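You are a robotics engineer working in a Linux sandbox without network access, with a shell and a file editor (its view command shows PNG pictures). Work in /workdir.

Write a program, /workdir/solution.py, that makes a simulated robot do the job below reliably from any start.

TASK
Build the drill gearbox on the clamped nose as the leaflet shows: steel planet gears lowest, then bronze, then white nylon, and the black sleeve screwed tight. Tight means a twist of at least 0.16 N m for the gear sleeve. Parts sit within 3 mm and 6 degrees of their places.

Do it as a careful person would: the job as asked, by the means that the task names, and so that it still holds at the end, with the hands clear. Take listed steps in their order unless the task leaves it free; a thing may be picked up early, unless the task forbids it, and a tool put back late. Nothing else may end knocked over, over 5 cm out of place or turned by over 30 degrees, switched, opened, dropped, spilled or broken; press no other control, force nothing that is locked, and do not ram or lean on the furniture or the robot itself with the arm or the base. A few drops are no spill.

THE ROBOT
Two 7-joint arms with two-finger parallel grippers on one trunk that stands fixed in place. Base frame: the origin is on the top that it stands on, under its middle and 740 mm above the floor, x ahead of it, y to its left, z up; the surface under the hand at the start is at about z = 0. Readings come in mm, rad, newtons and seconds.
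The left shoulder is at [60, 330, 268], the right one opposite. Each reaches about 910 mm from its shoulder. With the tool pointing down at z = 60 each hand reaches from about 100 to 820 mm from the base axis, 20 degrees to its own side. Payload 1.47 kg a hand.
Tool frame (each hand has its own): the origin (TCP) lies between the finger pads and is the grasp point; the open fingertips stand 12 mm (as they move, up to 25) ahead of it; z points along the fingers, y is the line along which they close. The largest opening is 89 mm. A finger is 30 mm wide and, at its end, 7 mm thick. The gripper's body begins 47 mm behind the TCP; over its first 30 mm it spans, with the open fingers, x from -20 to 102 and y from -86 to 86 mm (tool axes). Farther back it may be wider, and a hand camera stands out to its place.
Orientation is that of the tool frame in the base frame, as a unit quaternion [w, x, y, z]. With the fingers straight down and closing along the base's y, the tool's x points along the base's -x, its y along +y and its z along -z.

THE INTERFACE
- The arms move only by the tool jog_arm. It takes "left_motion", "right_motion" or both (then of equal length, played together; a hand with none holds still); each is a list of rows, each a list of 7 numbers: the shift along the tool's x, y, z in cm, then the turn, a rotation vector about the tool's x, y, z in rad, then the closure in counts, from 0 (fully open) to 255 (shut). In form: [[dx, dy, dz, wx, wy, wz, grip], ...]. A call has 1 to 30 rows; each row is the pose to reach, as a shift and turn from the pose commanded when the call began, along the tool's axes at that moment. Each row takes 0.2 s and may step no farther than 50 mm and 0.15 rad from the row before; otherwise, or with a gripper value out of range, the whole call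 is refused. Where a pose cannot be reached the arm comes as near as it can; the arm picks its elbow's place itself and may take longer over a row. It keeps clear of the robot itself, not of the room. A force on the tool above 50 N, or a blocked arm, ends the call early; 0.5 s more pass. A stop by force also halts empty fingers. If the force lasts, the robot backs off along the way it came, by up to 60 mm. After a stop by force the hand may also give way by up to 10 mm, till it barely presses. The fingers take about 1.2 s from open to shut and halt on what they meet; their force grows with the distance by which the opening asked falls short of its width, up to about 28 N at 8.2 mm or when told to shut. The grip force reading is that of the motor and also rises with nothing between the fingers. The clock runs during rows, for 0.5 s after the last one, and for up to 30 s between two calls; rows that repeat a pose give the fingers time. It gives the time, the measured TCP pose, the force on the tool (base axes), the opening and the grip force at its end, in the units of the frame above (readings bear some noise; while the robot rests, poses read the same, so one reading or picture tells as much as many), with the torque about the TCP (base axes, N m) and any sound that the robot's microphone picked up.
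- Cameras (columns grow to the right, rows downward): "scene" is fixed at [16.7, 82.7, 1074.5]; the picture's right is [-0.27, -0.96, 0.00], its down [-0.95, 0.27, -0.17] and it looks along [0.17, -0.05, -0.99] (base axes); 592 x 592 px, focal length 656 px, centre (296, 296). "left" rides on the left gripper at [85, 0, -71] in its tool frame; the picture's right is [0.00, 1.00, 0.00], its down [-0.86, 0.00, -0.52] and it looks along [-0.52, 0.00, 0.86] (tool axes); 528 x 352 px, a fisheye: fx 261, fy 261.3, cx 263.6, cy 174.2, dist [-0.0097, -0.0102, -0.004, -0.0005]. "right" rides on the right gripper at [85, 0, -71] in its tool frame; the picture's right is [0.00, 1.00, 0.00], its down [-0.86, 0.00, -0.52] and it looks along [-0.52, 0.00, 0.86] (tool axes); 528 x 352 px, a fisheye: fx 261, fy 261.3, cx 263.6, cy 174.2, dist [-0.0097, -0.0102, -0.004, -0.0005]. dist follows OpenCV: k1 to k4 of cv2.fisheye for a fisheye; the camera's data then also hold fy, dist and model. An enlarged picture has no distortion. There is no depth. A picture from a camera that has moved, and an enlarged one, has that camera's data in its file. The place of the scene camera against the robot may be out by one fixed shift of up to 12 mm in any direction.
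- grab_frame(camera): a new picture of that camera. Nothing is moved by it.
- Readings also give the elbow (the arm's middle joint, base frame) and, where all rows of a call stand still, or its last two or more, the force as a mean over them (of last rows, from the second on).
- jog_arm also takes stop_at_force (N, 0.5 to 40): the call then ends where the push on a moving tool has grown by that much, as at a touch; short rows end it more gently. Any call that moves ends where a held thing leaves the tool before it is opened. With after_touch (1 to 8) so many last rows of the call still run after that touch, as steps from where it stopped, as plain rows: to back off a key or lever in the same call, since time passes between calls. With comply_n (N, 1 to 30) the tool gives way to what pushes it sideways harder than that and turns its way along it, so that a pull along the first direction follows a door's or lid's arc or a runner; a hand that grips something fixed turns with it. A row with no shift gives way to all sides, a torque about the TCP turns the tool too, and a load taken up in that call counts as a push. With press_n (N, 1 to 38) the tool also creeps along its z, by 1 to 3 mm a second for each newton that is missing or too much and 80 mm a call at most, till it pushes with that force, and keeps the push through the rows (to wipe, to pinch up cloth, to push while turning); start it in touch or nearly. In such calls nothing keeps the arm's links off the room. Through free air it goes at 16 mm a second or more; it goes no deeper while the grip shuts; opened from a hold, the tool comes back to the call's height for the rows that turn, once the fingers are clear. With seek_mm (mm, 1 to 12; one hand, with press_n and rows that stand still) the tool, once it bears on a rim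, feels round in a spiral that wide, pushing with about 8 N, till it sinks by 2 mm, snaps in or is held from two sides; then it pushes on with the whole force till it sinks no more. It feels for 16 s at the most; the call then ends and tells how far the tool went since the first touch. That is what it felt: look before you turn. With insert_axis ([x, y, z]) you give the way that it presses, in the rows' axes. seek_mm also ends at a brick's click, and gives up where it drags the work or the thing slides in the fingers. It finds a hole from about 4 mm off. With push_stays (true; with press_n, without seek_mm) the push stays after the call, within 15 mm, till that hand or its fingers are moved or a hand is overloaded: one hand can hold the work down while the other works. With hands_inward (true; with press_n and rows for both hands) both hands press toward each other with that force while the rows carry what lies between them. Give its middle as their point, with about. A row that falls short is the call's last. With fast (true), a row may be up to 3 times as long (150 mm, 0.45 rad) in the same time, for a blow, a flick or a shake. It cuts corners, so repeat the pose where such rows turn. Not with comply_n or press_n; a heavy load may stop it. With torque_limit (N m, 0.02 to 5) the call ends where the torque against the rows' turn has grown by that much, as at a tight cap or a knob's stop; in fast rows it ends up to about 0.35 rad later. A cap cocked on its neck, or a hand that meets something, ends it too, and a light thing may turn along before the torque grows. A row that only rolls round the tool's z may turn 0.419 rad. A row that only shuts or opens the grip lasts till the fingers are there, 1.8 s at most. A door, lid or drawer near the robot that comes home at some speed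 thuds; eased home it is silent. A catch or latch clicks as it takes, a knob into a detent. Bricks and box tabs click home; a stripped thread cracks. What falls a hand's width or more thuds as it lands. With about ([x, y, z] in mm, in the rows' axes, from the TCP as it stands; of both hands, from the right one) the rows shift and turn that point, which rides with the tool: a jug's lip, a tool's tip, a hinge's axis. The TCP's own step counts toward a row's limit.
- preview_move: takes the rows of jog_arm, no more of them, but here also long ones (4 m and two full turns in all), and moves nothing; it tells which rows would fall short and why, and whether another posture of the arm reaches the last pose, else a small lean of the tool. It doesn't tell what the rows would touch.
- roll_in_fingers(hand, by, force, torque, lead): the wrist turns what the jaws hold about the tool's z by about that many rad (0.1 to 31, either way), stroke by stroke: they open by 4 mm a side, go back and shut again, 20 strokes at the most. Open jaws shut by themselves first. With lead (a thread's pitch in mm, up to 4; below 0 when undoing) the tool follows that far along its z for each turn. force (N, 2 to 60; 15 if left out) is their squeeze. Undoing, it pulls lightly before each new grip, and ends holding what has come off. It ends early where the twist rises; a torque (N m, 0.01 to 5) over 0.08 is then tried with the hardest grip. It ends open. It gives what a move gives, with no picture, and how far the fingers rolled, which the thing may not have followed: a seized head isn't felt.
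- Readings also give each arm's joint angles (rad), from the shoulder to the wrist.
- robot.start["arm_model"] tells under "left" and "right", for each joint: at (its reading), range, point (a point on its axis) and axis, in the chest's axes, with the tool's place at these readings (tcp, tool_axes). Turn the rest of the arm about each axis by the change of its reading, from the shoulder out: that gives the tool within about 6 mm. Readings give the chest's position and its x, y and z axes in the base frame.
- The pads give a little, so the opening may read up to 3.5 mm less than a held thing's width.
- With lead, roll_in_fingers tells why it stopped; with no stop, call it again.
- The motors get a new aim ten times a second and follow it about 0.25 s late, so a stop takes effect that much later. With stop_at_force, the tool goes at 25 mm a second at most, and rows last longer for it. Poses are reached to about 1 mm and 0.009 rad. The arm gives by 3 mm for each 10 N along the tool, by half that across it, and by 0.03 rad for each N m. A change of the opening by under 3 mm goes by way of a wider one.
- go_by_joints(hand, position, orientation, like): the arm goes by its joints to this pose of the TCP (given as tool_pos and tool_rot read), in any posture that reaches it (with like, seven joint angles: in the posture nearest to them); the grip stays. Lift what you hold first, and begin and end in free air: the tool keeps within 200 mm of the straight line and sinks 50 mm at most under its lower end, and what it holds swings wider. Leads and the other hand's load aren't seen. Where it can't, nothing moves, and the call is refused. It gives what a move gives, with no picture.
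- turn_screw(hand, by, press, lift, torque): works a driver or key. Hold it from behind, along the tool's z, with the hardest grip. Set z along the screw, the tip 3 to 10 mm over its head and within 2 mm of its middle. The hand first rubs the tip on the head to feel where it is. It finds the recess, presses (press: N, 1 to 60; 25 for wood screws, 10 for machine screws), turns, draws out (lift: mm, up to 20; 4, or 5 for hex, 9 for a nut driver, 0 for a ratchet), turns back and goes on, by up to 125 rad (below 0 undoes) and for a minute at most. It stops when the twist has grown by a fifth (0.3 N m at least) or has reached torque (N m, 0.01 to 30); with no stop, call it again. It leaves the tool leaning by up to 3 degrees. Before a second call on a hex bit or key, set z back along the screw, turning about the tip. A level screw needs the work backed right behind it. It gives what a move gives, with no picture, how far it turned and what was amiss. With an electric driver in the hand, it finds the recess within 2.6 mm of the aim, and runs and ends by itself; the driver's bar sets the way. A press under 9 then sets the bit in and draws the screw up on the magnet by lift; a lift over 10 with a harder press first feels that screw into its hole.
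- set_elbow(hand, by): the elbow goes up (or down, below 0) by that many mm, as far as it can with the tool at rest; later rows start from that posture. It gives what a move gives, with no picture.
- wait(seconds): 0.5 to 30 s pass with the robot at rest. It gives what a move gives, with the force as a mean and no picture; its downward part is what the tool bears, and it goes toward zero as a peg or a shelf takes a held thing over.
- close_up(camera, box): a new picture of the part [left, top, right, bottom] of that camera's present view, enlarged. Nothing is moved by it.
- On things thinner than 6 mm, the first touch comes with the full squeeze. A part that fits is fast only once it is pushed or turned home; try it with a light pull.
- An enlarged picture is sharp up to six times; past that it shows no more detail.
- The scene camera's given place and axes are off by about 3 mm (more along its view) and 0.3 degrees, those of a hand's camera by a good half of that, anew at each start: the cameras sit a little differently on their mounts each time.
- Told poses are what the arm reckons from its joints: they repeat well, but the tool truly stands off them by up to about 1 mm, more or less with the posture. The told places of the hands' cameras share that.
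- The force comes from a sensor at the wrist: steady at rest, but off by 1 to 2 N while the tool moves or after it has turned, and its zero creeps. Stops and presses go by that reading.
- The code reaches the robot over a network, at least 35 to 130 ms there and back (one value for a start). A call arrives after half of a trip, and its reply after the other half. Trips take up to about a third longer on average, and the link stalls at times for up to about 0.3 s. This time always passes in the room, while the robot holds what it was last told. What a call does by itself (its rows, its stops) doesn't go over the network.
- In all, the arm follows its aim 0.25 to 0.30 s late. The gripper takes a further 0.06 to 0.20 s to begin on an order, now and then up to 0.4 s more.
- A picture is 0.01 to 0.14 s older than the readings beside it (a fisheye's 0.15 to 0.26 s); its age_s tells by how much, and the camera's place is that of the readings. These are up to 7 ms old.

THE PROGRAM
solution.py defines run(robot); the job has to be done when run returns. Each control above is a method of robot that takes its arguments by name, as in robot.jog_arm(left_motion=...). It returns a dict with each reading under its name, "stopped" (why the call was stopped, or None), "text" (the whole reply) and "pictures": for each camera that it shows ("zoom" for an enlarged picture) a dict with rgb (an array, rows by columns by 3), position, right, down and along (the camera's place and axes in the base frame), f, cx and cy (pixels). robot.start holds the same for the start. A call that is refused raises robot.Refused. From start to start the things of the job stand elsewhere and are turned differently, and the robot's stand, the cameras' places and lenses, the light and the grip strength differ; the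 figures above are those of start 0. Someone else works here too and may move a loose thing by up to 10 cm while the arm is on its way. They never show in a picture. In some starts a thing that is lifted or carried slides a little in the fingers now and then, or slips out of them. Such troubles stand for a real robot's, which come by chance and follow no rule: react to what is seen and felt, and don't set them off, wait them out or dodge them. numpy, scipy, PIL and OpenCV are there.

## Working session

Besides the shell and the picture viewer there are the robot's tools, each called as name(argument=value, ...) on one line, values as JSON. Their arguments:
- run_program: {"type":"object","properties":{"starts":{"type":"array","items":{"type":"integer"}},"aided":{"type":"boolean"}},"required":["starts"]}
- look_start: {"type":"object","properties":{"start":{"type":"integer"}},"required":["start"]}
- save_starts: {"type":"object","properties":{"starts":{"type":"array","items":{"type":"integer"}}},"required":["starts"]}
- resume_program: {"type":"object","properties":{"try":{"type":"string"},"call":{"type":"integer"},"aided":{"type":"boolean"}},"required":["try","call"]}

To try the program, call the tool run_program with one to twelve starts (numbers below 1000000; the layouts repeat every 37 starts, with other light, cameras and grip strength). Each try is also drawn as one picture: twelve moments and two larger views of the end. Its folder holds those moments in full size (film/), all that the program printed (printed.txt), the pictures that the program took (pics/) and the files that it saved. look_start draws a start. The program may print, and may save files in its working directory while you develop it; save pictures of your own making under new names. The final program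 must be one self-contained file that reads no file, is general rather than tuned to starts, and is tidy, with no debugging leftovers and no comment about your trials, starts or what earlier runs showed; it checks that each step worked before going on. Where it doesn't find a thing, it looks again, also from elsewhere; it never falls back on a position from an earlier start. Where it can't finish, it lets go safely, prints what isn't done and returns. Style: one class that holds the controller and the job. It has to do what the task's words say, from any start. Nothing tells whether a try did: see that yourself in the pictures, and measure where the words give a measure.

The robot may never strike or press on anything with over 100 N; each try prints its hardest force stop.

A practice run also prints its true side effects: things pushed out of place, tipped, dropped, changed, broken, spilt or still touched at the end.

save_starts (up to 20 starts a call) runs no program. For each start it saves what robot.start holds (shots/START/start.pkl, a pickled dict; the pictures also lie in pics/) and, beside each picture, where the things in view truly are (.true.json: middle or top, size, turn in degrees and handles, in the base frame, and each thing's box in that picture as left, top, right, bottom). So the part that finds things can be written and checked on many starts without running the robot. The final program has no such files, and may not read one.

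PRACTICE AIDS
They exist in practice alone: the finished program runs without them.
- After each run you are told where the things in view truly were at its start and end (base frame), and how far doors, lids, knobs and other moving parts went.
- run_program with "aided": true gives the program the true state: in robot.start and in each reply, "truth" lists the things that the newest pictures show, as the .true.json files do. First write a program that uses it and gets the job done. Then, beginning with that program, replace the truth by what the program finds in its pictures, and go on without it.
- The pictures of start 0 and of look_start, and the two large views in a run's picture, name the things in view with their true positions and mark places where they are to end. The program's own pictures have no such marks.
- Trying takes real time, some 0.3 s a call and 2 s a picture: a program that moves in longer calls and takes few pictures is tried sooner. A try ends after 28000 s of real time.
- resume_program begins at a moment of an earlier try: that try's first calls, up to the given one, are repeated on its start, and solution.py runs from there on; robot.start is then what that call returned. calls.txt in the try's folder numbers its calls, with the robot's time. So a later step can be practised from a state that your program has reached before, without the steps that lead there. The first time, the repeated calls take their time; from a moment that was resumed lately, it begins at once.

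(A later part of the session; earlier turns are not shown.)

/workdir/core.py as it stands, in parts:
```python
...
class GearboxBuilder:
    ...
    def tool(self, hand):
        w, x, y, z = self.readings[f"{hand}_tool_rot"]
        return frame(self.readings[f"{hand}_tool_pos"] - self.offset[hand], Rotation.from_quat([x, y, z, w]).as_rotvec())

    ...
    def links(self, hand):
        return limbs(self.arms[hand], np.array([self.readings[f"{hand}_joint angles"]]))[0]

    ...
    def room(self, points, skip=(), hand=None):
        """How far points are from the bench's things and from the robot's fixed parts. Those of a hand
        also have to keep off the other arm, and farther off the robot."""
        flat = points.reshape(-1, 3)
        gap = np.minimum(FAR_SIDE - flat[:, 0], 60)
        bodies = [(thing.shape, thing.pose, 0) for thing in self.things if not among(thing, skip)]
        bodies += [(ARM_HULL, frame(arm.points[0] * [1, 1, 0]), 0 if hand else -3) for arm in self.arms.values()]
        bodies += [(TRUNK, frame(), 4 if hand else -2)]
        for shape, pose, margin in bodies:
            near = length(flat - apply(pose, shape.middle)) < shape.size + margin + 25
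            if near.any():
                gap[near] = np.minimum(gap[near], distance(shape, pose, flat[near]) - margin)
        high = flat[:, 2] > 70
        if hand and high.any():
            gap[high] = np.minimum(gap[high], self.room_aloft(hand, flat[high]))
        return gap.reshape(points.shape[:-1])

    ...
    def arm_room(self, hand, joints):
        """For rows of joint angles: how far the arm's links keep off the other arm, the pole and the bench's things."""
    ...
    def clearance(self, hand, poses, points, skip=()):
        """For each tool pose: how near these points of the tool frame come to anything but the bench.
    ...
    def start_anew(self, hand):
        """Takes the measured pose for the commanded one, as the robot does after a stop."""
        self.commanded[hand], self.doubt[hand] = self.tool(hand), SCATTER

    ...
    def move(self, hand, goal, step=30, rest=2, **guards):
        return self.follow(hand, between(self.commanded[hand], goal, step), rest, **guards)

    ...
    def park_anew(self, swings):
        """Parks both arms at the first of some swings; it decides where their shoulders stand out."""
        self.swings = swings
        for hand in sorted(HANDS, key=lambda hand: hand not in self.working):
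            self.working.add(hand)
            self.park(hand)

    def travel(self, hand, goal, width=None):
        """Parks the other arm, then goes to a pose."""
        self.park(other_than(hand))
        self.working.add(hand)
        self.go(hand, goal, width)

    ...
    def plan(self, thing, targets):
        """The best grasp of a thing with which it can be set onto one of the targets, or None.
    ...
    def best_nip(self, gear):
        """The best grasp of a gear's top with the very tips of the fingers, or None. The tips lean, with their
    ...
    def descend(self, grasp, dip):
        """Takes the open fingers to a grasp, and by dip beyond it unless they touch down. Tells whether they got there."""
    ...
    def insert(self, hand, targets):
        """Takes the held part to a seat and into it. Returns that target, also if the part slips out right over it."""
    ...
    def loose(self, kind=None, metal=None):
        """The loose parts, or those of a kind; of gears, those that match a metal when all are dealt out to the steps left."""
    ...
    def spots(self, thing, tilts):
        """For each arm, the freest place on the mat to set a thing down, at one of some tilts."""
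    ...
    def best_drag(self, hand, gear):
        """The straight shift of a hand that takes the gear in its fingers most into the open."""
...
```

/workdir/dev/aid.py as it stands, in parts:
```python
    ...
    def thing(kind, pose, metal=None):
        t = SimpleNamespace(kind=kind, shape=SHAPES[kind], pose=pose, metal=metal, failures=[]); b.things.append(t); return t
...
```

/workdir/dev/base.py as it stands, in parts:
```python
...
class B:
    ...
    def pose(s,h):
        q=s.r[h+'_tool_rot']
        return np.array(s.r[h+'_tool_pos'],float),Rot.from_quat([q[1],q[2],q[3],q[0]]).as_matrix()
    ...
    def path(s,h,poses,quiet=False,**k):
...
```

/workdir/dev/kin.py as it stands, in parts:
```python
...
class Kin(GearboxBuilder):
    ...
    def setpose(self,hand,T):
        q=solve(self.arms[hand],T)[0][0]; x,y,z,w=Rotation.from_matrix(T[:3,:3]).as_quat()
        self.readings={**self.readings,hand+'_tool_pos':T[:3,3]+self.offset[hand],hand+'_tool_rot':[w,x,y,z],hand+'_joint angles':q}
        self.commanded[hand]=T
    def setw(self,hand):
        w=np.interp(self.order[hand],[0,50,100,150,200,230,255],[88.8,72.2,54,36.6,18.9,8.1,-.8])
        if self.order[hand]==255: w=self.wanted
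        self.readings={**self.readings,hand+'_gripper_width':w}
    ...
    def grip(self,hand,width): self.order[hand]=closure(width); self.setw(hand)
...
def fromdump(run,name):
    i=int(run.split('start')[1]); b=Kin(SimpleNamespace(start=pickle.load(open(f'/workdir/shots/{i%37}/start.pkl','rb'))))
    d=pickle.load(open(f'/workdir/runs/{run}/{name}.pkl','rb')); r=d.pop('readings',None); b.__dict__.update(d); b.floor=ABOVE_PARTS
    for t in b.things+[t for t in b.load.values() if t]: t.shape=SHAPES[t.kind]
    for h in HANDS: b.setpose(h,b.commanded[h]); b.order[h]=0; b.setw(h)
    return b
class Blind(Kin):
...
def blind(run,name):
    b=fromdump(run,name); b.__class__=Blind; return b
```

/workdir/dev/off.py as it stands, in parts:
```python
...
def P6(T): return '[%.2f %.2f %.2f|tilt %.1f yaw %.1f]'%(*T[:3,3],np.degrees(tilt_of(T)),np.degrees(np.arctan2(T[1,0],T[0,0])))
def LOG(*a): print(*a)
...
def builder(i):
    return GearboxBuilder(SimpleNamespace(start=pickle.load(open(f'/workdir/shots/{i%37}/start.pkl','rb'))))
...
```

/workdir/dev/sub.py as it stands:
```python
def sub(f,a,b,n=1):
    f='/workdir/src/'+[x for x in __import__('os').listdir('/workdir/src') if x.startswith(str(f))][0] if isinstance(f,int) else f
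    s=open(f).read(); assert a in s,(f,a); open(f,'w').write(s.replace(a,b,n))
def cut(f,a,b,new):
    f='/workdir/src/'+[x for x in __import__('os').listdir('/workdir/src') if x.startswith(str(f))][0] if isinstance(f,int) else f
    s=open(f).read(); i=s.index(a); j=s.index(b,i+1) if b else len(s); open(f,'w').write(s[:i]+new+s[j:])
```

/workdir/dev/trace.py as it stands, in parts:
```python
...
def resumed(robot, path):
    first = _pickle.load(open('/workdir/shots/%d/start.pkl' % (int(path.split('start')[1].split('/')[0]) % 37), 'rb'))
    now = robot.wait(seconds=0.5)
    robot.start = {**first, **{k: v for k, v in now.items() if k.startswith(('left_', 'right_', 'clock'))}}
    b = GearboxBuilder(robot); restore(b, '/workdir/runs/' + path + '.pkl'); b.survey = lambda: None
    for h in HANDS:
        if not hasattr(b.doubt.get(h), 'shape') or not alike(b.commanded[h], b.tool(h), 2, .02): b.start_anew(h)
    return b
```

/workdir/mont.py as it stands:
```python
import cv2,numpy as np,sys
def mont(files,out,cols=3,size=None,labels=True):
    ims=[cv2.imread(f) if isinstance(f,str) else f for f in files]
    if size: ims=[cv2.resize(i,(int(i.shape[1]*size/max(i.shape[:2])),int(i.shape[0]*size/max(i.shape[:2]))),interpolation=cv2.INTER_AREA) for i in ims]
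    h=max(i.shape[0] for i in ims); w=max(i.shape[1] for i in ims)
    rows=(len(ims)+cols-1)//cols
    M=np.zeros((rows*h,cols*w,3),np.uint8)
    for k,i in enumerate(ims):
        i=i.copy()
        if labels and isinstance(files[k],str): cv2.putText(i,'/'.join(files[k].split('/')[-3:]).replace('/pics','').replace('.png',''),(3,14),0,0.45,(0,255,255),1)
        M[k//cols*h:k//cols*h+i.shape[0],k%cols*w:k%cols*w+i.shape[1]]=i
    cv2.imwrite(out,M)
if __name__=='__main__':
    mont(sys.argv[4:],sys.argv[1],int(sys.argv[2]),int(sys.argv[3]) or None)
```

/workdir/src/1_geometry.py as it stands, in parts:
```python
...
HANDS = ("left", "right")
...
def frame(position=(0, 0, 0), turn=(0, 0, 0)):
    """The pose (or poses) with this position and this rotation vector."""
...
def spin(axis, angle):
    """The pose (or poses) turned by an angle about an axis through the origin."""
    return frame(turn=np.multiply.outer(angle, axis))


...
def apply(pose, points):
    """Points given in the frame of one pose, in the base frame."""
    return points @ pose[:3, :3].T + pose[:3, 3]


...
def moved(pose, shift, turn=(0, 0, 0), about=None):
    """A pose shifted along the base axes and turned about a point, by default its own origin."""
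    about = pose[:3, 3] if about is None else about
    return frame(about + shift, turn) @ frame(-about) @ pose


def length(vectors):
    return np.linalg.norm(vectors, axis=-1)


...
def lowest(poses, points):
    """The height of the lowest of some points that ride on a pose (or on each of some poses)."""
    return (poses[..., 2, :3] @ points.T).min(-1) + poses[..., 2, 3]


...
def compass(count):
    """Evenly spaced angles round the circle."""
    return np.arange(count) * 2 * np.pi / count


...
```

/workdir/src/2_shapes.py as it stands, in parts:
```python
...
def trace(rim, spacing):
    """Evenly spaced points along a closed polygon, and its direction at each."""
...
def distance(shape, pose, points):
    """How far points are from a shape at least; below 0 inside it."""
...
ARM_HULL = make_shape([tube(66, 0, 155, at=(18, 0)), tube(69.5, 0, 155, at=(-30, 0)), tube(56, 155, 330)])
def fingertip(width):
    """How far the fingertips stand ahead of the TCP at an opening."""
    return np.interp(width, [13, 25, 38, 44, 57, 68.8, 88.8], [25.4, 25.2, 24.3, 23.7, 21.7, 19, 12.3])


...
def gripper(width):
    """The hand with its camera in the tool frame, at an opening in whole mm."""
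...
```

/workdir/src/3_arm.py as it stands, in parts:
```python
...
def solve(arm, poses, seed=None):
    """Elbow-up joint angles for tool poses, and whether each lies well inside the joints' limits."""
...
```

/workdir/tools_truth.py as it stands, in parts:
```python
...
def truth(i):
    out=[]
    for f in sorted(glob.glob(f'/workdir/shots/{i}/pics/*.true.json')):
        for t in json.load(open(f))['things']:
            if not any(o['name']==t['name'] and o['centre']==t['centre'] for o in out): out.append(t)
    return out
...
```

```bash
cd /workdir && cat >> dev/trace.py <<'E'
_nip = GearboxBuilder.best_nip
def _nipping(self, thing):
    t = _time.time(); g = _nip(self, thing)
    LOG('nip', P6(thing.pose), '%.1fs' % (_time.time() - t), g and (g.hand, 'cost %.2f' % g.cost, P6(g.tool @ spin(X, np.pi)), g.opening))
    return g
GearboxBuilder.best_nip = _nipping
E
python3 - <<'E'
s=open('/workdir/dev/kin.py').read()
s=s.replace("    for h in HANDS: b.setpose(h,b.commanded[h]); b.order[h]=0; b.setw(h)\n","    for h in HANDS: b.setpose(h,b.commanded[h]); b.order[h]=0; b.setw(h); b.parked[h]=b.links(h)\n")
open('/workdir/dev/kin.py','w').write(s)
s=open('/workdir/dev/trace.py').read()
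s=s.replace("b.start_anew(h)\n    return b","b.start_anew(h)\n        b.parked[h] = b.links(h)\n    return b")
open('/workdir/dev/trace.py','w').write(s)
E
./build.sh dev/full.py; cat dev/off.py; cat build.sh; ls runs | tr '\n' ' '; cat > dev/x6.py <<'E'
from kin import *
def test(run,name,at,put=None):
    b=blind(run,name)
    g=min(b.loose('gear'),key=lambda t:length(t.pose[:2,3]-at))
    if put is not None: g.pose=put
    g.failures=[]
    print('==',run,name,P6(g.pose))
    for sw in range(3):
        t=time.time(); gr=b.plan(g,b.spots(g,(0,.3,.55))); t1=time.time()-t
        t=time.time(); n=b.best_nip(g); t2=time.time()-t
        print(' swing',b.swings[0],'grasp',gr and (gr.hand,round(gr.cost,2)),'%.1fs'%t1,'nip',n and (n.hand,round(n.cost,2),P6(n.tool@spin(X,np.pi)),n.opening),'%.1fs'%t2)
        if n:
            try:
                t=time.time(); b.travel(n.hand,n.standoff,n.opening); b.descend(n,0); b.grip(n.hand,n.width-2); t1=time.time()-t
                t=time.time(); sh=b.best_drag(n.hand,g); print('   drag',sh.round(0),'%.1fs %.1fs'%(t1,time.time()-t), 'level',lowest(n.tool,np.array([[0,0,0.]])))
                b.move(n.hand,n.standoff)
                g.pose=moved(g.pose,sh); gr=b.plan(g,b.spots(g,(0,.3,.55))); print('   then',gr and (gr.hand,round(gr.cost,2)))
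            except Setback as e: print('   setback',e)
            break
        b.park_anew(b.swings[1:]+b.swings[:1])
test('044_start20','s07',(130,-281))
test('044_start14','s00',(78,-255))
test('044_start16','s00',(58,-46))
test('044_start16','s11',(113,-45),frame([113,-45,7.9])@spin(Z,np.radians(77))@spin(Y,np.pi/2)@frame(-4.5*Z))
test('044_start28','s00',(37,65))
test('044_start10','s00',(89,243))
E
./py x6.py
```

```text
2030 solution.py
import sys,glob,pickle,json,time,os
sys.path.insert(0,'/workdir')
from core import *
import core
from mont import mont
np.set_printoptions(precision=2,suppress=True,linewidth=200)
def load(run):
    out={}
    pngs=sorted(glob.glob(f'/workdir/runs/{run}/pics/*zoom*.png'),key=lambda f:int(os.path.basename(f).split('_')[0]))
    pk=sorted(glob.glob(f'/workdir/runs/{run}/v*.pkl'),key=lambda f:int(os.path.basename(f)[1:-4]))
    pngs=pngs[len(pngs)-len(pk):]
    for f,g in zip(pk,pngs):
        d=pickle.load(open(f,'rb'))
        v=SimpleNamespace(rgb=np.float32(cv2.imread(g)[...,::-1]),eye=d['eye'],axes=d['axes'],f=d['f'],centre=d['centre'],tool=d['tool'],hand=gripper(round(d['width'])),fields={},side=d['hand'],point=d['point'],truth=d.get('truth'),n=int(os.path.basename(f)[1:-4]),png=g,width=d['width'],links=d.get('links'))
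        out[v.n]=v
    return out
def show(v,items,s=1.0,gamma=1.0,text=None,spacing=1.0):
    im=np.uint8(255*(v.rgb[...,::-1]/255)**gamma); im=cv2.resize(im,None,fx=s,fy=s,interpolation=cv2.INTER_CUBIC)
    for it in items:
        shape,pose=it[:2]; col=it[2] if len(it)>2 else (0,0,255)
        pts,_=outline(v,shape,pose,spacing,[(v.hand,v.tool)])
        for p in (project(v,pts)+.5)*s:
            if 0<=p[0]<im.shape[1] and 0<=p[1]<im.shape[0]: im[int(p[1]):int(p[1])+1+(s>1),int(p[0]):int(p[0])+1+(s>1)]=col
    cv2.putText(im,str(getattr(v,'n',''))+' '+(text or ''),(3,14),0,.5,(0,255,255),1)
    return im
def P6(T): return '[%.2f %.2f %.2f|tilt %.1f yaw %.1f]'%(*T[:3,3],np.degrees(tilt_of(T)),np.degrees(np.arctan2(T[1,0],T[0,0])))
def LOG(*a): print(*a)
core.LOG=LOG; core.P6=P6
def builder(i):
    return GearboxBuilder(SimpleNamespace(start=pickle.load(open(f'/workdir/shots/{i%37}/start.pkl','rb'))))
def load1(run,n):
    pngs=sorted(glob.glob(f'/workdir/runs/{run}/pics/*zoom*.png'),key=lambda f:int(os.path.basename(f).split('_')[0]))
    pk=sorted(glob.glob(f'/workdir/runs/{run}/v*.pkl'),key=lambda f:int(os.path.basename(f)[1:-4]))
    pngs=pngs[len(pngs)-len(pk):] if len(pngs)>=len(pk) else pngs
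    for f,g in zip(pk,pngs):
        if int(os.path.basename(f)[1:-4])==n:
            d=pickle.load(open(f,'rb'))
            return SimpleNamespace(rgb=np.float32(cv2.imread(g)[...,::-1]),eye=d['eye'],axes=d['axes'],f=d['f'],centre=d['centre'],tool=d['tool'],hand=gripper(round(d['width'])),fields={},side=d['hand'],point=d['point'],n=n,png=g,width=d['width'],links=d.get('links'))
#!/bin/bash
cd /workdir; cat src/[0-9]*.py > core.py; cat core.py ${1:+dev/trace.py} $1 > solution.py; python3 -c "import ast;ast.parse(open('solution.py').read())"; wc -l solution.py
003_start10 004_start10 004_start17 004_start2 005_start0 006_start0 007_start0 008_start0 009_start0 010_start0 011_start0 012_start10 013_start0 014_start0 015_start0 016_start0 017_start0 018_start0 019_start0 020_start0 021_start0 022_start0 023_start0 024_start0 025_start0 026_start0 027_start13 027_start14 027_start17 027_start2 027_start20 027_start26 027_start27 027_start28 027_start3 027_start9 028_start14 028_start17 028_start36 028_start7 029_start13 029_start17 029_start3 030_start8 031_start2 031_start26 031_start3 031_start7 032_start37 032_start38 032_start39 032_start40 032_start44 032_start46 032_start54 032_start63 033_start38 034_start41 034_start42 034_start43 034_start47 034_start48 034_start49 034_start50 034_start52 034_start53 034_start55 034_start56 034_start57 035_start55 036_start41 036_start42 036_start43 036_start47 036_start48 036_start49 036_start50 036_start52 036_start53 036_start55 036_start56 036_start57 037_start47 038_start47 039_start47 040_start47 041_start47 042_start47 043_start18 043_start21 043_start24 043_start4 043_start5 043_start6 044_start10 044_start14 044_start16 044_start20 044_start28 044_start4 045_start20 046_start20 047_start20 048_start20 049_start20 050_start20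 == 044_start20 s07 [131.77 -282.65 0.04|tilt 0.3 yaw 3.4]Traceback (most recent call last):
  File "/workdir/dev/x6.py", line 21, in <module>
    test('044_start20','s07',(130,-281))
    ~~~~^^^^^^^^^^^^^^^^^^^^^^^^^^^^^^^^
  File "/workdir/dev/x6.py", line 10, in test
    t=time.time(); n=b.best_nip(g); t2=time.time()-t
                     ~~~~~~~~~~^^^
  File "/workdir/core.py", line 1159, in best_nip
    joints, reached = solve(self.arms[hand], tools[order])
                      ~~~~~^^^^^^^^^^^^^^^^^^^^^^^^^^^^^^^
  File "/workdir/core.py", line 338, in solve
    if np.abs(error).max() < 1e-4:
       ~~~~~~~~~~~~~~~~~^^
    return umr_maximum(a, axis, None, out, keepdims, initial, where)
ValueError: zero-size array to reduction operation maximum which has no identity
```

```bash
cd /workdir && cat > dev/ed.py <<'E'
from sub import *
sub(3,'np.abs(error).max() < 1e-4','(np.abs(error) < 1e-4).all()')
E
./py ed.py && ./build.sh dev/full.py && ./py x6.py
```

```text
2030 solution.py
== 044_start20 s07 [131.77 -282.65 0.04|tilt 0.3 yaw 3.4]
 swing 0.95 grasp None 0.7s nip None 5.3s
 swing 1.6 grasp None 0.6s nip None 5.1s
 swing 0.4 grasp None 0.6s nip None 4.3s
== 044_start14 s00 [78.96 -255.01 0.05|tilt 0.4 yaw 7.7]
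 swing 0.95 grasp None 0.6s nip None 3.9s
 swing 1.6 grasp None 0.6s nip None 4.6s
 swing 0.4 grasp None 0.6s nip None 4.6s
== 044_start16 s00 [58.07 -46.78 0.02|tilt 0.1 yaw 14.3]
 swing 0.95 grasp None 0.9s nip ('left', np.float64(1.76), '[63.21 -53.50 28.68|tilt 17.2 yaw -52.5]', 23.0) 8.3s
   drag [ 46. -55.   0.] 0.2s 2.3s level 28.682427648891732
   then ('left', np.float64(0.39))
== 044_start16 s11 [111.99 -49.38 7.90|tilt 90.0 yaw 77.0]
 swing 0.95 grasp None 0.5s nip ('right', np.float64(0.61), '[120.79 -46.80 25.40|tilt 0.0 yaw -13.0]', 18.0) 1.8s
   drag [0. 0. 0.] 0.7s 3.0s level 25.40000000000001
   then None
== 044_start28 s00 [36.85 64.99 0.02|tilt 0.2 yaw 9.7]
 swing 0.95 grasp None 1.0s nip ('right', np.float64(0.88), '[36.84 74.51 26.24|tilt 3.4 yaw 90.0]', 23.0) 9.9s
   drag [22. 38.  0.] 0.8s 2.3s level 26.23711713588028
   then ('right', np.float64(0.59))
== 044_start10 s00 [89.84 242.75 0.06|tilt 0.5 yaw 8.5]
 swing 0.95 grasp None 0.6s nip ('left', np.float64(1.4), '[91.49 236.42 29.48|tilt 29.8 yaw -75.0]', 23.0) 14.2s
   drag [-41. -49.   0.] 0.2s 1.8s level 29.481345578473743
   then ('left', np.float64(1.93))
```

```bash
cd /workdir && cat > dev/x7.py <<'E'
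from kin import *
def cands(b,gear):
    width, top, headings = gear.shape.width, 9, compass(48)
    heading, lean, side = (grid.ravel() for grid in np.meshgrid(headings, np.arange(-0.7, 0.71, 0.02), np.arange(-13, 13.1, 1)))
    level = 15 * np.abs(np.sin(lean)) - side * np.sin(lean)
    places = apply(gear.pose, gear.shape.middle) * [1, 1, 0] + np.outer(level, Z)
    tools = frame(places) @ spin(Z, heading) @ spin(Y, lean) @ spin(X, np.pi) @ frame(-np.outer(side, X) - Z * fingertip(width))
    k=np.flatnonzero(top-level>2.2)
    return tools[k],heading[k],lean[k],side[k],level[k]
for run,name,at in (('044_start20','s07',(130,-281)),('044_start14','s00',(78,-255))):
    b=blind(run,name); g=min(b.loose('gear'),key=lambda t:length(t.pose[:2,3]-at))
    print(run,[(t.kind,P6(t.pose)) for t in b.things if length(t.pose[:2,3]-at)<130 or t.kind=='block'],b.sides)
    T,h,l,s,lv=cands(b,g); c=gripper(19).corners
    things=b.things
    for label,hand,th in (('fixed only',None,[]),('fixed+things',None,things),('left',"left",things),('right','right',things)):
        b.things=th
        if hand is None:
            pts=c@T[:,:3,:3].transpose(0,2,1)+T[:,None,:3,3]
            gap=np.concatenate([distance(ARM_HULL,frame([60,-330,0]),p).min(1) for p in np.array_split(pts,40)])
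            if th: gap=np.minimum(gap,np.concatenate([b.room(p,[g]).min(1) for p in np.array_split(pts,40)]))
            keep=gap>-3
        else:
            gap=np.full(len(T),-99.); gap[keep]=b.clearance(hand,T[keep],c,[g])
        o=np.argsort(-gap)[:4]
        print(label,(gap>.8).sum(),[(round(gap[k],1),round(np.degrees(h[k])),round(np.degrees(l[k])),s[k]) for k in o])
        if hand and (gap>.8).any():
            k=np.flatnonzero(gap>.8); J,ok=solve(b.arms[hand],T[k]); print('  reach',ok.sum(), 'arm_room',b.arm_room(hand,J).max(), 'q4 min',J[:,3].min())
E
./py x7.py
```

```text
044_start20 [('block', '[268.95 -243.91 0.03|tilt 0.0 yaw 4.3]'), ('gear', '[131.77 -282.65 0.04|tilt 0.3 yaw 3.4]')] [np.float64(-553.7515038462659), np.float64(378.01549499625594)]
fixed only 0 [(np.float64(-1.0), 45, 17, np.float64(-8.0)), (np.float64(-1.0), 38, 17, np.float64(-8.0)), (np.float64(-1.3), 45, 16, np.float64(-9.0)), (np.float64(-1.5), 45, 15, np.float64(-11.0))]
fixed+things 0 [(np.float64(-1.0), 45, 17, np.float64(-8.0)), (np.float64(-1.0), 38, 17, np.float64(-8.0)), (np.float64(-1.3), 45, 16, np.float64(-9.0)), (np.float64(-1.5), 45, 15, np.float64(-11.0))]
left 0 [(np.float64(-2.6), 30, 17, np.float64(-8.0)), (np.float64(-2.8), 30, 16, np.float64(-9.0)), (np.float64(-3.0), 30, 15, np.float64(-11.0)), (np.float64(-6.9), 38, 14, np.float64(-13.0))]
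right 0 [(np.float64(-1.1), 45, 17, np.float64(-8.0)), (np.float64(-1.2), 38, 17, np.float64(-8.0)), (np.float64(-1.4), 45, 16, np.float64(-9.0)), (np.float64(-1.7), 45, 15, np.float64(-11.0))]
044_start14 [('block', '[290.02 -379.76 0.02|tilt 0.0 yaw 7.0]'), ('motor', '[102.34 -198.28 0.02|tilt 0.2 yaw -3.1]'), ('gear', '[78.96 -255.01 0.05|tilt 0.4 yaw 7.7]')] [np.float64(-635.0547098689846), np.float64(291.51705899830876)]
fixed only 15 [(np.float64(2.9), 90, 17, np.float64(-8.0)), (np.float64(2.2), 90, 16, np.float64(-9.0)), (np.float64(2.0), 90, 15, np.float64(-11.0)), (np.float64(1.9), 90, 17, np.float64(-7.0))]
fixed+things 0 [(np.float64(0.0), 75, 17, np.float64(-8.0)), (np.float64(-0.5), 75, 16, np.float64(-9.0)), (np.float64(-0.7), 75, 15, np.float64(-11.0)), (np.float64(-0.9), 75, 17, np.float64(-7.0))]
left 0 [(np.float64(0.0), 75, 17, np.float64(-8.0)), (np.float64(-0.5), 75, 16, np.float64(-9.0)), (np.float64(-0.7), 75, 15, np.float64(-11.0)), (np.float64(-0.9), 75, 17, np.float64(-7.0))]
right 0 [(np.float64(0.0), 75, 17, np.float64(-8.0)), (np.float64(-0.5), 75, 16, np.float64(-9.0)), (np.float64(-0.7), 75, 15, np.float64(-11.0)), (np.float64(-0.9), 75, 17, np.float64(-7.0))]
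```

```bash
cd /workdir && cat > dev/x8.py <<'E'
from kin import *
sys.path.insert(0,'/workdir')
from tools_truth import truth
for i in range(37):
    b=builder(i)
    tr=truth(i)
    if i==0: print(tr if isinstance(tr,list) else list(tr.items())[:3])
    break
for i in (14,20,10,27,19,22,23,26,30):
    b=builder(i); print(i,[a.points[0].round(1) for a in b.arms.values()], b.robot.start['chest position'],b.robot.start['chest axes'])
E
./py x8.py | cut -c1-600; cat tools_truth.py; cat dev/x5.py | head -50
```

```text
[{'name': 'output spindle', 'centre': [169.0, 143.0, 27.0], 'size': [38.0, 38.0, 53.0], 'yaw': -38.0, 'tilt': 0, 'foot_top_z': [0.0, 53.0], 'box': [40, -4, 74, 31]}, {'name': 'steel planet gear', 'centre': [290.0, 186.0, 5.0], 'size': [14.0, 13.0, 9.0], 'yaw': 80.0, 'tilt': 0, 'foot_top_z': [0.0, 9.0], 'box': [79, 60, 89, 71]}, {'name': 'steel planet gear', 'centre': [284.0, 111.0, 5.0], 'size': [14.0, 13.0, 9.0], 'yaw': 76.0, 'tilt': 0, 'foot_top_z': [0.0, 9.0], 'box': [54, 64, 63, 75]}, {'name': 'steel planet gear', 'centre': [324.0, 166.0, 5.0], 'size': [14.0, 13.0, 9.0], 'yaw': -68.0, 'til
14 [array([ 60. , 330. , 268.1]), array([  60. , -330. ,  268.1])] [-0.0, 0.0, 268.1] [[1.0, 0.0, 0.0], [0.0, 1.0, 0.0], [0.0, 0.0, 1.0]]
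20 [array([ 60.2, 330. , 267.7]), array([  60.2, -330. ,  267.7])] [0.2, -0.0, 267.7] [[1.0, 0.0, 0.0], [0.0, 1.0, 0.0], [0.0, 0.0, 1.0]]
10 [array([ 59.9, 329.9, 268.1]), array([  59.9, -330.1,  268.1])] [-0.1, -0.1, 268.1] [[1.0, 0.0, 0.0], [0.0, 1.0, 0.0], [0.0, 0.0, 1.0]]
27 [array([ 60. , 329.9, 268.1]), array([  60. , -330.1,  268.1])] [-0.0, -0.1, 268.1] [[1.0, 0.0, 0.0], [0.0, 1.0, 0.0], [0.0, 0.0, 1.0]]
19 [array([ 59.9, 329.8, 268. ]), array([  60.1, -330.2,  268. ])] [-0.0, -0.2, 268.0] [[1.0, 0.0004, 0.0], [-0.0004, 1.0, 0.0], [0.0, 0.0, 1.0]]
22 [array([ 59.9, 330.1, 268. ]), array([  60.1, -329.9,  268. ])] [-0.0, 0.1, 268.0] [[1.0, 0.0004, 0.0], [-0.0004, 1.0, 0.0], [0.0, 0.0, 1.0]]
23 [array([ 59.9, 330.2, 268. ]), array([  60.1, -329.8,  268. ])] [-0.0, 0.2, 268.0] [[1.0, 0.0004, 0.0], [-0.0004, 1.0, 0.0], [0.0, 0.0, 1.0]]
26 [array([ 60., 330., 268.]), array([  60., -330.,  268.])] [0.0, -0.0, 268.0] [[1.0, 0.0, 0.0], [0.0, 1.0, 0.0], [0.0, 0.0, 1.0]]
30 [array([ 60.1, 330.1, 267.9]), array([  60.1, -329.9,  267.9])] [0.1, 0.1, 267.9] [[1.0, 0.0, 0.0], [0.0, 1.0, 0.0], [0.0, 0.0, 1.0]]
import json,glob,numpy as np
def truth(i):
    out=[]
    for f in sorted(glob.glob(f'/workdir/shots/{i}/pics/*.true.json')):
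        for t in json.load(open(f))['things']:
            if not any(o['name']==t['name'] and o['centre']==t['centre'] for o in out): out.append(t)
    return out
if __name__=='__main__':
  for i in range(37):
    T=truth(i)
    print('==',i,len(T))
    for t in T:
        if 'planet gear' in t['name'] and t['tilt']==0 and t['centre'][2]==5: continue
        print('   ',t['name'],t['centre'],'yaw',t['yaw'],'tilt',t['tilt'],t['foot_top_z'],[k for k in t if k not in('name','centre','size','yaw','tilt','foot_top_z','box')] or '')
def run(robot):
    b = resumed(robot, '036_start47/s03')
    for h in HANDS: b.park(h)
    for h in HANDS: b.grip(h,-1)
    b.things=[]; b.sides=[-900,900]; b.floor=0
    LOG(b.readings['left_joint angles'],b.readings['right_joint angles'])
    def probe(h,centre,al,z,leans,far,near):
        out=on_circle(1,np.radians(np.array(al)))
        for lean in leans:
            T=spin(Z,np.radians(al)+np.pi)@spin(Y,-lean)@spin(X,np.pi)
            T[:3,3]=np.array(centre,float)+Z*z-T[:3,:3]@[15,0,24.6]
            start=moved(T,out*far)
            if not solve(b.arms[h],np.array([start,moved(T,out*(near+25))]))[1].all(): continue
            way=b.way_to(h,moved(start,out*20+Z*20))
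            if way is None: continue
            way=way[::-(len(way)//16+1)][::-1]; ds=np.linspace(far,near,13)
            way=way+[moved(T,out*d) for d in ds]
            rows=np.array(b.rows(h,way))
            for before, turn in zip(rows[:, 3:6], rows[1:, 3:6]):
                turn -= 2 * np.pi * unit(turn) * (length(turn - before) > np.pi)
            text=robot.preview_move(**{h+'_motion':rows.tolist()})['text']
            f=re.findall(r"row (\d+): ([^;]*); short by ([\d.]+) mm and ([\d.]+) rad", text)
            if not f: return '<%d'%near
            k=int(f[0][0])-1-(len(way)-len(ds))
            if k<0: continue
            return '%.0f%s'%(ds[k]+float(f[0][2]),'' if 'body' in f[0][1] else '('+f[0][1][-12:]+')')
        return '-'
    R,L=[60,-330,0],[60,330,0]
    LOG('left at right base',[(a,probe('left',R,a,28,[1.0,.8],125,50)) for a in range(-15,136,15)])
    LOG('right at left base',[(a,probe('right',L,-a,28,[1.0,.8],125,50)) for a in range(-15,136,15)])
    LOG('left at own base',[(a,probe('left',L,-a,24,[.8,1.,.6],125,50)) for a in range(-15,136,15)])
    LOG('left at mast',[(a,probe('left',[0,0,0],a,28,[1.0,.8],125,35)) for a in range(-60,121,15)])
    for z in (60,100,140,180,230,270,320):
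        LOG('z',z,'left at right base',[(a,probe('left',R,a,z,[1.5,1.3],190,50)) for a in (15,35,55,75,90,110)])
    for z in (50,70,95,120):
        LOG('z',z,'mast',[(a,probe('left',[0,0,0],a,z,[1.5,1.3,1.1],150,20)) for a in (-45,-20,0,20,45,70,90)])
```

```bash
cd /workdir && cat > dev/ed.py <<'E'
from sub import *
sub(6,'frame(arm.points[0] * [1, 1, 0]), 0 if hand else -3)','frame(arm.points[0] * [1, 1, 0]), -2.5)')
E
./py ed.py && ./build.sh dev/full.py && sed -i 's/keep=gap>-3/keep=gap>-4/' dev/x7.py && ./py x7.py | sed 's/np.float64//g'; ./py x6.py | head -12
```

```text
2030 solution.py
044_start20 [('block', '[268.95 -243.91 0.03|tilt 0.0 yaw 4.3]'), ('gear', '[131.77 -282.65 0.04|tilt 0.3 yaw 3.4]')] [(-553.7515038462659), (378.01549499625594)]
fixed only 0 [((-1.0), 45, 17, (-8.0)), ((-1.0), 38, 17, (-8.0)), ((-1.3), 45, 16, (-9.0)), ((-1.5), 45, 15, (-11.0))]
fixed+things 0 [((-1.0), 45, 17, (-8.0)), ((-1.0), 38, 17, (-8.0)), ((-1.3), 45, 16, (-9.0)), ((-1.5), 45, 15, (-11.0))]
left 0 [((-0.4), 30, 16, (-9.0)), ((-0.5), 30, 15, (-11.0)), ((-0.6), 30, 17, (-8.0)), ((-0.7), 30, 14, (-13.0))]
right 0 [((-0.3), 45, 14, (-13.0)), ((-0.3), 38, 14, (-13.0)), ((-0.3), 45, 14, (-12.0)), ((-0.4), 45, 15, (-11.0))]
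044_start14 [('block', '[290.02 -379.76 0.02|tilt 0.0 yaw 7.0]'), ('motor', '[102.34 -198.28 0.02|tilt 0.2 yaw -3.1]'), ('gear', '[78.96 -255.01 0.05|tilt 0.4 yaw 7.7]')] [(-635.0547098689846), (291.51705899830876)]
fixed only 15 [((2.9), 90, 17, (-8.0)), ((2.2), 90, 16, (-9.0)), ((2.0), 90, 15, (-11.0)), ((1.9), 90, 17, (-7.0))]
fixed+things 0 [((0.0), 75, 17, (-8.0)), ((-0.5), 75, 16, (-9.0)), ((-0.7), 75, 15, (-11.0)), ((-0.9), 75, 17, (-7.0))]
left 4 [((1.6), 75, 16, (-9.0)), ((1.6), 75, 17, (-7.0)), ((1.1), 75, 17, (-8.0)), ((1.1), 75, 16, (-8.0))]
  reach 4 arm_room 3.7360971535763667 q4 min 2.077313783752061
right 7 [((1.6), 75, 16, (-9.0)), ((1.6), 75, 15, (-11.0)), ((1.6), 75, 17, (-7.0)), ((1.6), 75, 14, (-13.0))]
  reach 0 arm_room 156.2551578653806 q4 min 3.29845948109547
== 044_start20 s07 [131.77 -282.65 0.04|tilt 0.3 yaw 3.4]
 swing 0.95 grasp None 0.6s nip None 9.8s
 swing 1.6 grasp None 0.6s nip None 9.5s
 swing 0.4 grasp None 0.6s nip None 9.8s
== 044_start14 s00 [78.96 -255.01 0.05|tilt 0.4 yaw 7.7]
 swing 0.95 grasp None 0.6s nip None 8.5s
 swing 1.6 grasp None 0.5s nip None 8.6s
 swing 0.4 grasp None 0.5s nip None 8.9s
== 044_start16 s00 [58.07 -46.78 0.02|tilt 0.1 yaw 14.3]
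 swing 0.95 grasp None 0.8s nip ('left', np.float64(1.76), '[63.21 -53.50 28.68|tilt 17.2 yaw -52.5]', 23.0) 7.0s
   drag [ 46. -55.   0.] 0.2s 2.0s level 28.682427648891732
   then ('left', np.float64(0.39))
```

```bash
cd /workdir && cat >> dev/x7.py <<'E'
    if '20' in run:
        blk=[t for t in b.things if t.kind=='block'][0]
        for k in np.flatnonzero(keep):
            if gap[k]>-3:
                p=apply(T[k],c); d=distance(blk.shape,blk.pose,p); w=distance(ARM_HULL,frame([60,-330,0]),p)
                J,ok=solve(b.arms['right'],T[k]);J2,ok2=solve(b.arms['left'],T[k])
                print(round(np.degrees(h[k])),round(np.degrees(l[k])),s[k],'lvl %.1f'%lv[k],'block %.1f'%d.min(),c[d.argmin()],p[d.argmin()],'wall %.1f'%w.min(),c[w.argmin()],'q4 %.2f'%J[0,3],ok2,b.arm_room('left',J2),b.clearance('left',T[k],c,[g]))
E
./py x7.py | sed 's/np.float64//g' | sed -n 6,40p
```

```text
45 13 -13.0 lvl 6.1 block -0.2 [15.  20.5 13.3] [ 167.43 -275.95   11.79] wall -3.9 [-46.   -12.33 -77.  ] q4 3.34 [ True] [-78.55] [-10.17]
30 14 -13.0 lvl 6.7 block -0.3 [15.  20.5 13.3] [ 168.03 -285.36   11.74] wall -3.1 [-46.   7. -77.] q4 3.31 [ True] [-90.18] [-0.75]
38 14 -13.0 lvl 6.7 block -0.3 [15.  20.5 13.3] [ 168.08 -280.6    11.74] wall -2.2 [-46.   7. -77.] q4 3.31 [ True] [-85.39] [-6.86]
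38 14 -12.0 lvl 6.4 block -0.3 [15.  20.5 13.3] [ 167.31 -281.19   11.74] wall -3.2 [-46.   7. -77.] q4 3.32 [ True] [-84.81] [-6.26]
45 14 -13.0 lvl 6.7 block -0.3 [15.  20.5 13.3] [ 167.5  -275.87   11.74] wall -1.7 [-46.   -12.33 -77.  ] q4 3.32 [ True] [-79.36] [-13.46]
45 14 -12.0 lvl 6.4 block -0.3 [15.  20.5 13.3] [ 166.81 -276.56   11.74] wall -2.7 [-46.   -12.33 -77.  ] q4 3.32 [ True] [-78.91] [-12.72]
45 14 -11.0 lvl 6.2 block -0.3 [15.  20.5 13.3] [ 166.13 -277.24   11.74] wall -3.7 [-46.   -12.33 -77.  ] q4 3.32 [ True] [-78.46] [-11.97]
52 14 -13.0 lvl 6.7 block -0.3 [15.  20.5 13.3] [ 166.31 -271.26   11.74] wall -3.4 [-46.   -12.33 -77.  ] q4 3.32 [ True] [-72.65] [-16.34]
30 15 -11.0 lvl 6.7 block -0.4 [15.  20.5 13.3] [ 166.44 -286.27   11.68] wall -2.9 [-46.   7. -77.] q4 3.30 [ True] [-90.98] [-0.53]
30 15 -10.0 lvl 6.4 block -0.4 [15.  20.5 13.3] [ 165.61 -286.76   11.68] wall -3.8 [-46.   7. -77.] q4 3.30 [ True] [-90.32] [-1.49]
38 15 -11.0 lvl 6.7 block -0.4 [15.  20.5 13.3] [ 166.62 -281.71   11.68] wall -2.0 [-46.   7. -77.] q4 3.30 [ True] [-85.74] [-8.03]
38 15 -10.0 lvl 6.4 block -0.4 [15.  20.5 13.3] [ 165.85 -282.3    11.68] wall -3.0 [-46.   7. -77.] q4 3.30 [ True] [-85.17] [-7.45]
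38 15 -9.0 lvl 6.2 block -0.4 [15.  20.5 13.3] [ 165.09 -282.89   11.68] wall -3.9 [-46.   7. -77.] q4 3.31 [ True] [-84.61] [-6.87]
45 15 -11.0 lvl 6.7 block -0.4 [15.  20.5 13.3] [ 166.2  -277.17   11.68] wall -1.5 [-46.   -12.33 -77.  ] q4 3.30 [ True] [-79.21] [-15.05]
45 15 -10.0 lvl 6.4 block -0.4 [15.  20.5 13.3] [ 165.52 -277.85   11.68] wall -2.5 [-46.   -12.33 -77.  ] q4 3.31 [ True] [-78.77] [-14.32]
45 15 -9.0 lvl 6.2 block -0.4 [15.  20.5 13.3] [ 164.84 -278.54   11.68] wall -3.5 [-46.   -12.33 -77.  ] q4 3.31 [ True] [-78.32] [-13.6]
52 15 -11.0 lvl 6.7 block -0.4 [15.  20.5 13.3] [ 165.19 -272.72   11.68] wall -3.2 [-46.   -12.33 -77.  ] q4 3.31 [ True] [-71.97] [-18.21]
30 16 -9.0 lvl 6.6 block -0.4 [15.  20.5 13.3] [ 164.86 -287.19   11.61] wall -2.6 [-46.   7. -77.] q4 3.29 [ True] [-91.77] [-0.43]
30 16 -8.0 lvl 6.4 block -0.4 [15.  20.5 13.3] [ 164.03 -287.67   11.61] wall -3.6 [-46.   7. -77.] q4 3.29 [ True] [-91.12] [-1.25]
38 16 -9.0 lvl 6.6 block -0.4 [15.  20.5 13.3] [ 165.17 -282.83   11.61] wall -1.8 [-46.   7. -77.] q4 3.29 [ True] [-86.07] [-9.15]
38 16 -8.0 lvl 6.4 block -0.4 [15.  20.5 13.3] [ 164.41 -283.41   11.61] wall -2.7 [-46.   7. -77.] q4 3.29 [ True] [-85.52] [-8.5]
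38 16 -7.0 lvl 6.1 block -0.4 [15.  20.5 13.3] [ 163.65 -284.     11.61] wall -3.7 [-46.   7. -77.] q4 3.29 [ True] [-84.95] [-7.91]
45 16 -9.0 lvl 6.6 block -0.4 [15.  20.5 13.3] [ 164.91 -278.46   11.61] wall -1.3 [-46.   -12.33 -77.  ] q4 3.29 [ True] [-79.02] [-16.55]
45 16 -8.0 lvl 6.4 block -0.4 [15.  20.5 13.3] [ 164.23 -279.14   11.61] wall -2.3 [-46.   -12.33 -77.  ] q4 3.29 [ True] [-78.59] [-15.75]
45 16 -7.0 lvl 6.1 block -0.4 [15.  20.5 13.3] [ 163.55 -279.82   11.61] wall -3.2 [-46.   -12.33 -77.  ] q4 3.29 [ True] [-78.15] [-15.05]
52 16 -9.0 lvl 6.6 block -0.4 [15.  20.5 13.3] [ 164.08 -274.17   11.61] wall -3.0 [-46.   -12.33 -77.  ] q4 3.29 [ True] [-71.24] [-19.91]
52 16 -8.0 lvl 6.4 block -0.4 [15.  20.5 13.3] [ 163.5  -274.93   11.61] wall -3.9 [-46.   -12.33 -77.  ] q4 3.30 [ True] [-70.95] [-19.11]
30 17 -8.0 lvl 6.8 block -0.5 [15.  20.5 13.3] [ 164.11 -287.62   11.54] wall -2.4 [-15.    15.92  25.3 ] q4 3.27 [ True] [-93.21] [-0.64]
30 17 -7.0 lvl 6.5 block -0.3 [15.  20.5 13.3] [ 163.29 -288.1    11.54] wall -3.4 [-15.    15.92  25.3 ] q4 3.27 [ True] [-92.56] [-1.04]
38 17 -8.0 lvl 6.8 block -0.5 [15.  20.5 13.3] [ 164.49 -283.35   11.54] wall -1.0 [-15.    9.5  25.3] q4 3.27 [ True] [-86.95] [-11.32]
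38 17 -7.0 lvl 6.5 block -0.5 [15.  20.5 13.3] [ 163.73 -283.93   11.54] wall -2.0 [-15.    9.5  25.3] q4 3.27 [ True] [-86.4] [-10.7]
38 17 -6.0 lvl 6.2 block -0.3 [15.  20.5 13.3] [ 162.97 -284.51   11.54] wall -2.9 [-15.    9.5  25.3] q4 3.28 [ True] [-85.85] [-10.08]
38 17 -5.0 lvl 5.9 block 0.5 [15.  20.5 13.3] [ 162.21 -285.1    11.54] wall -3.9 [-15.    9.5  25.3] q4 3.28 [ True] [-85.29] [-9.45]
45 17 -8.0 lvl 6.8 block -0.5 [15.  20.5 13.3] [ 164.3  -279.07   11.54] wall -1.0 [-15.   -9.5  25.3] q4 3.27 [ True] [-79.25] [-19.36]
45 17 -7.0 lvl 6.5 block -0.5 [15.  20.5 13.3] [ 163.63 -279.75   11.54] wall -1.9 [-15.   -9.5  25.3] q4 3.27 [ True] [-78.82] [-18.58]
```

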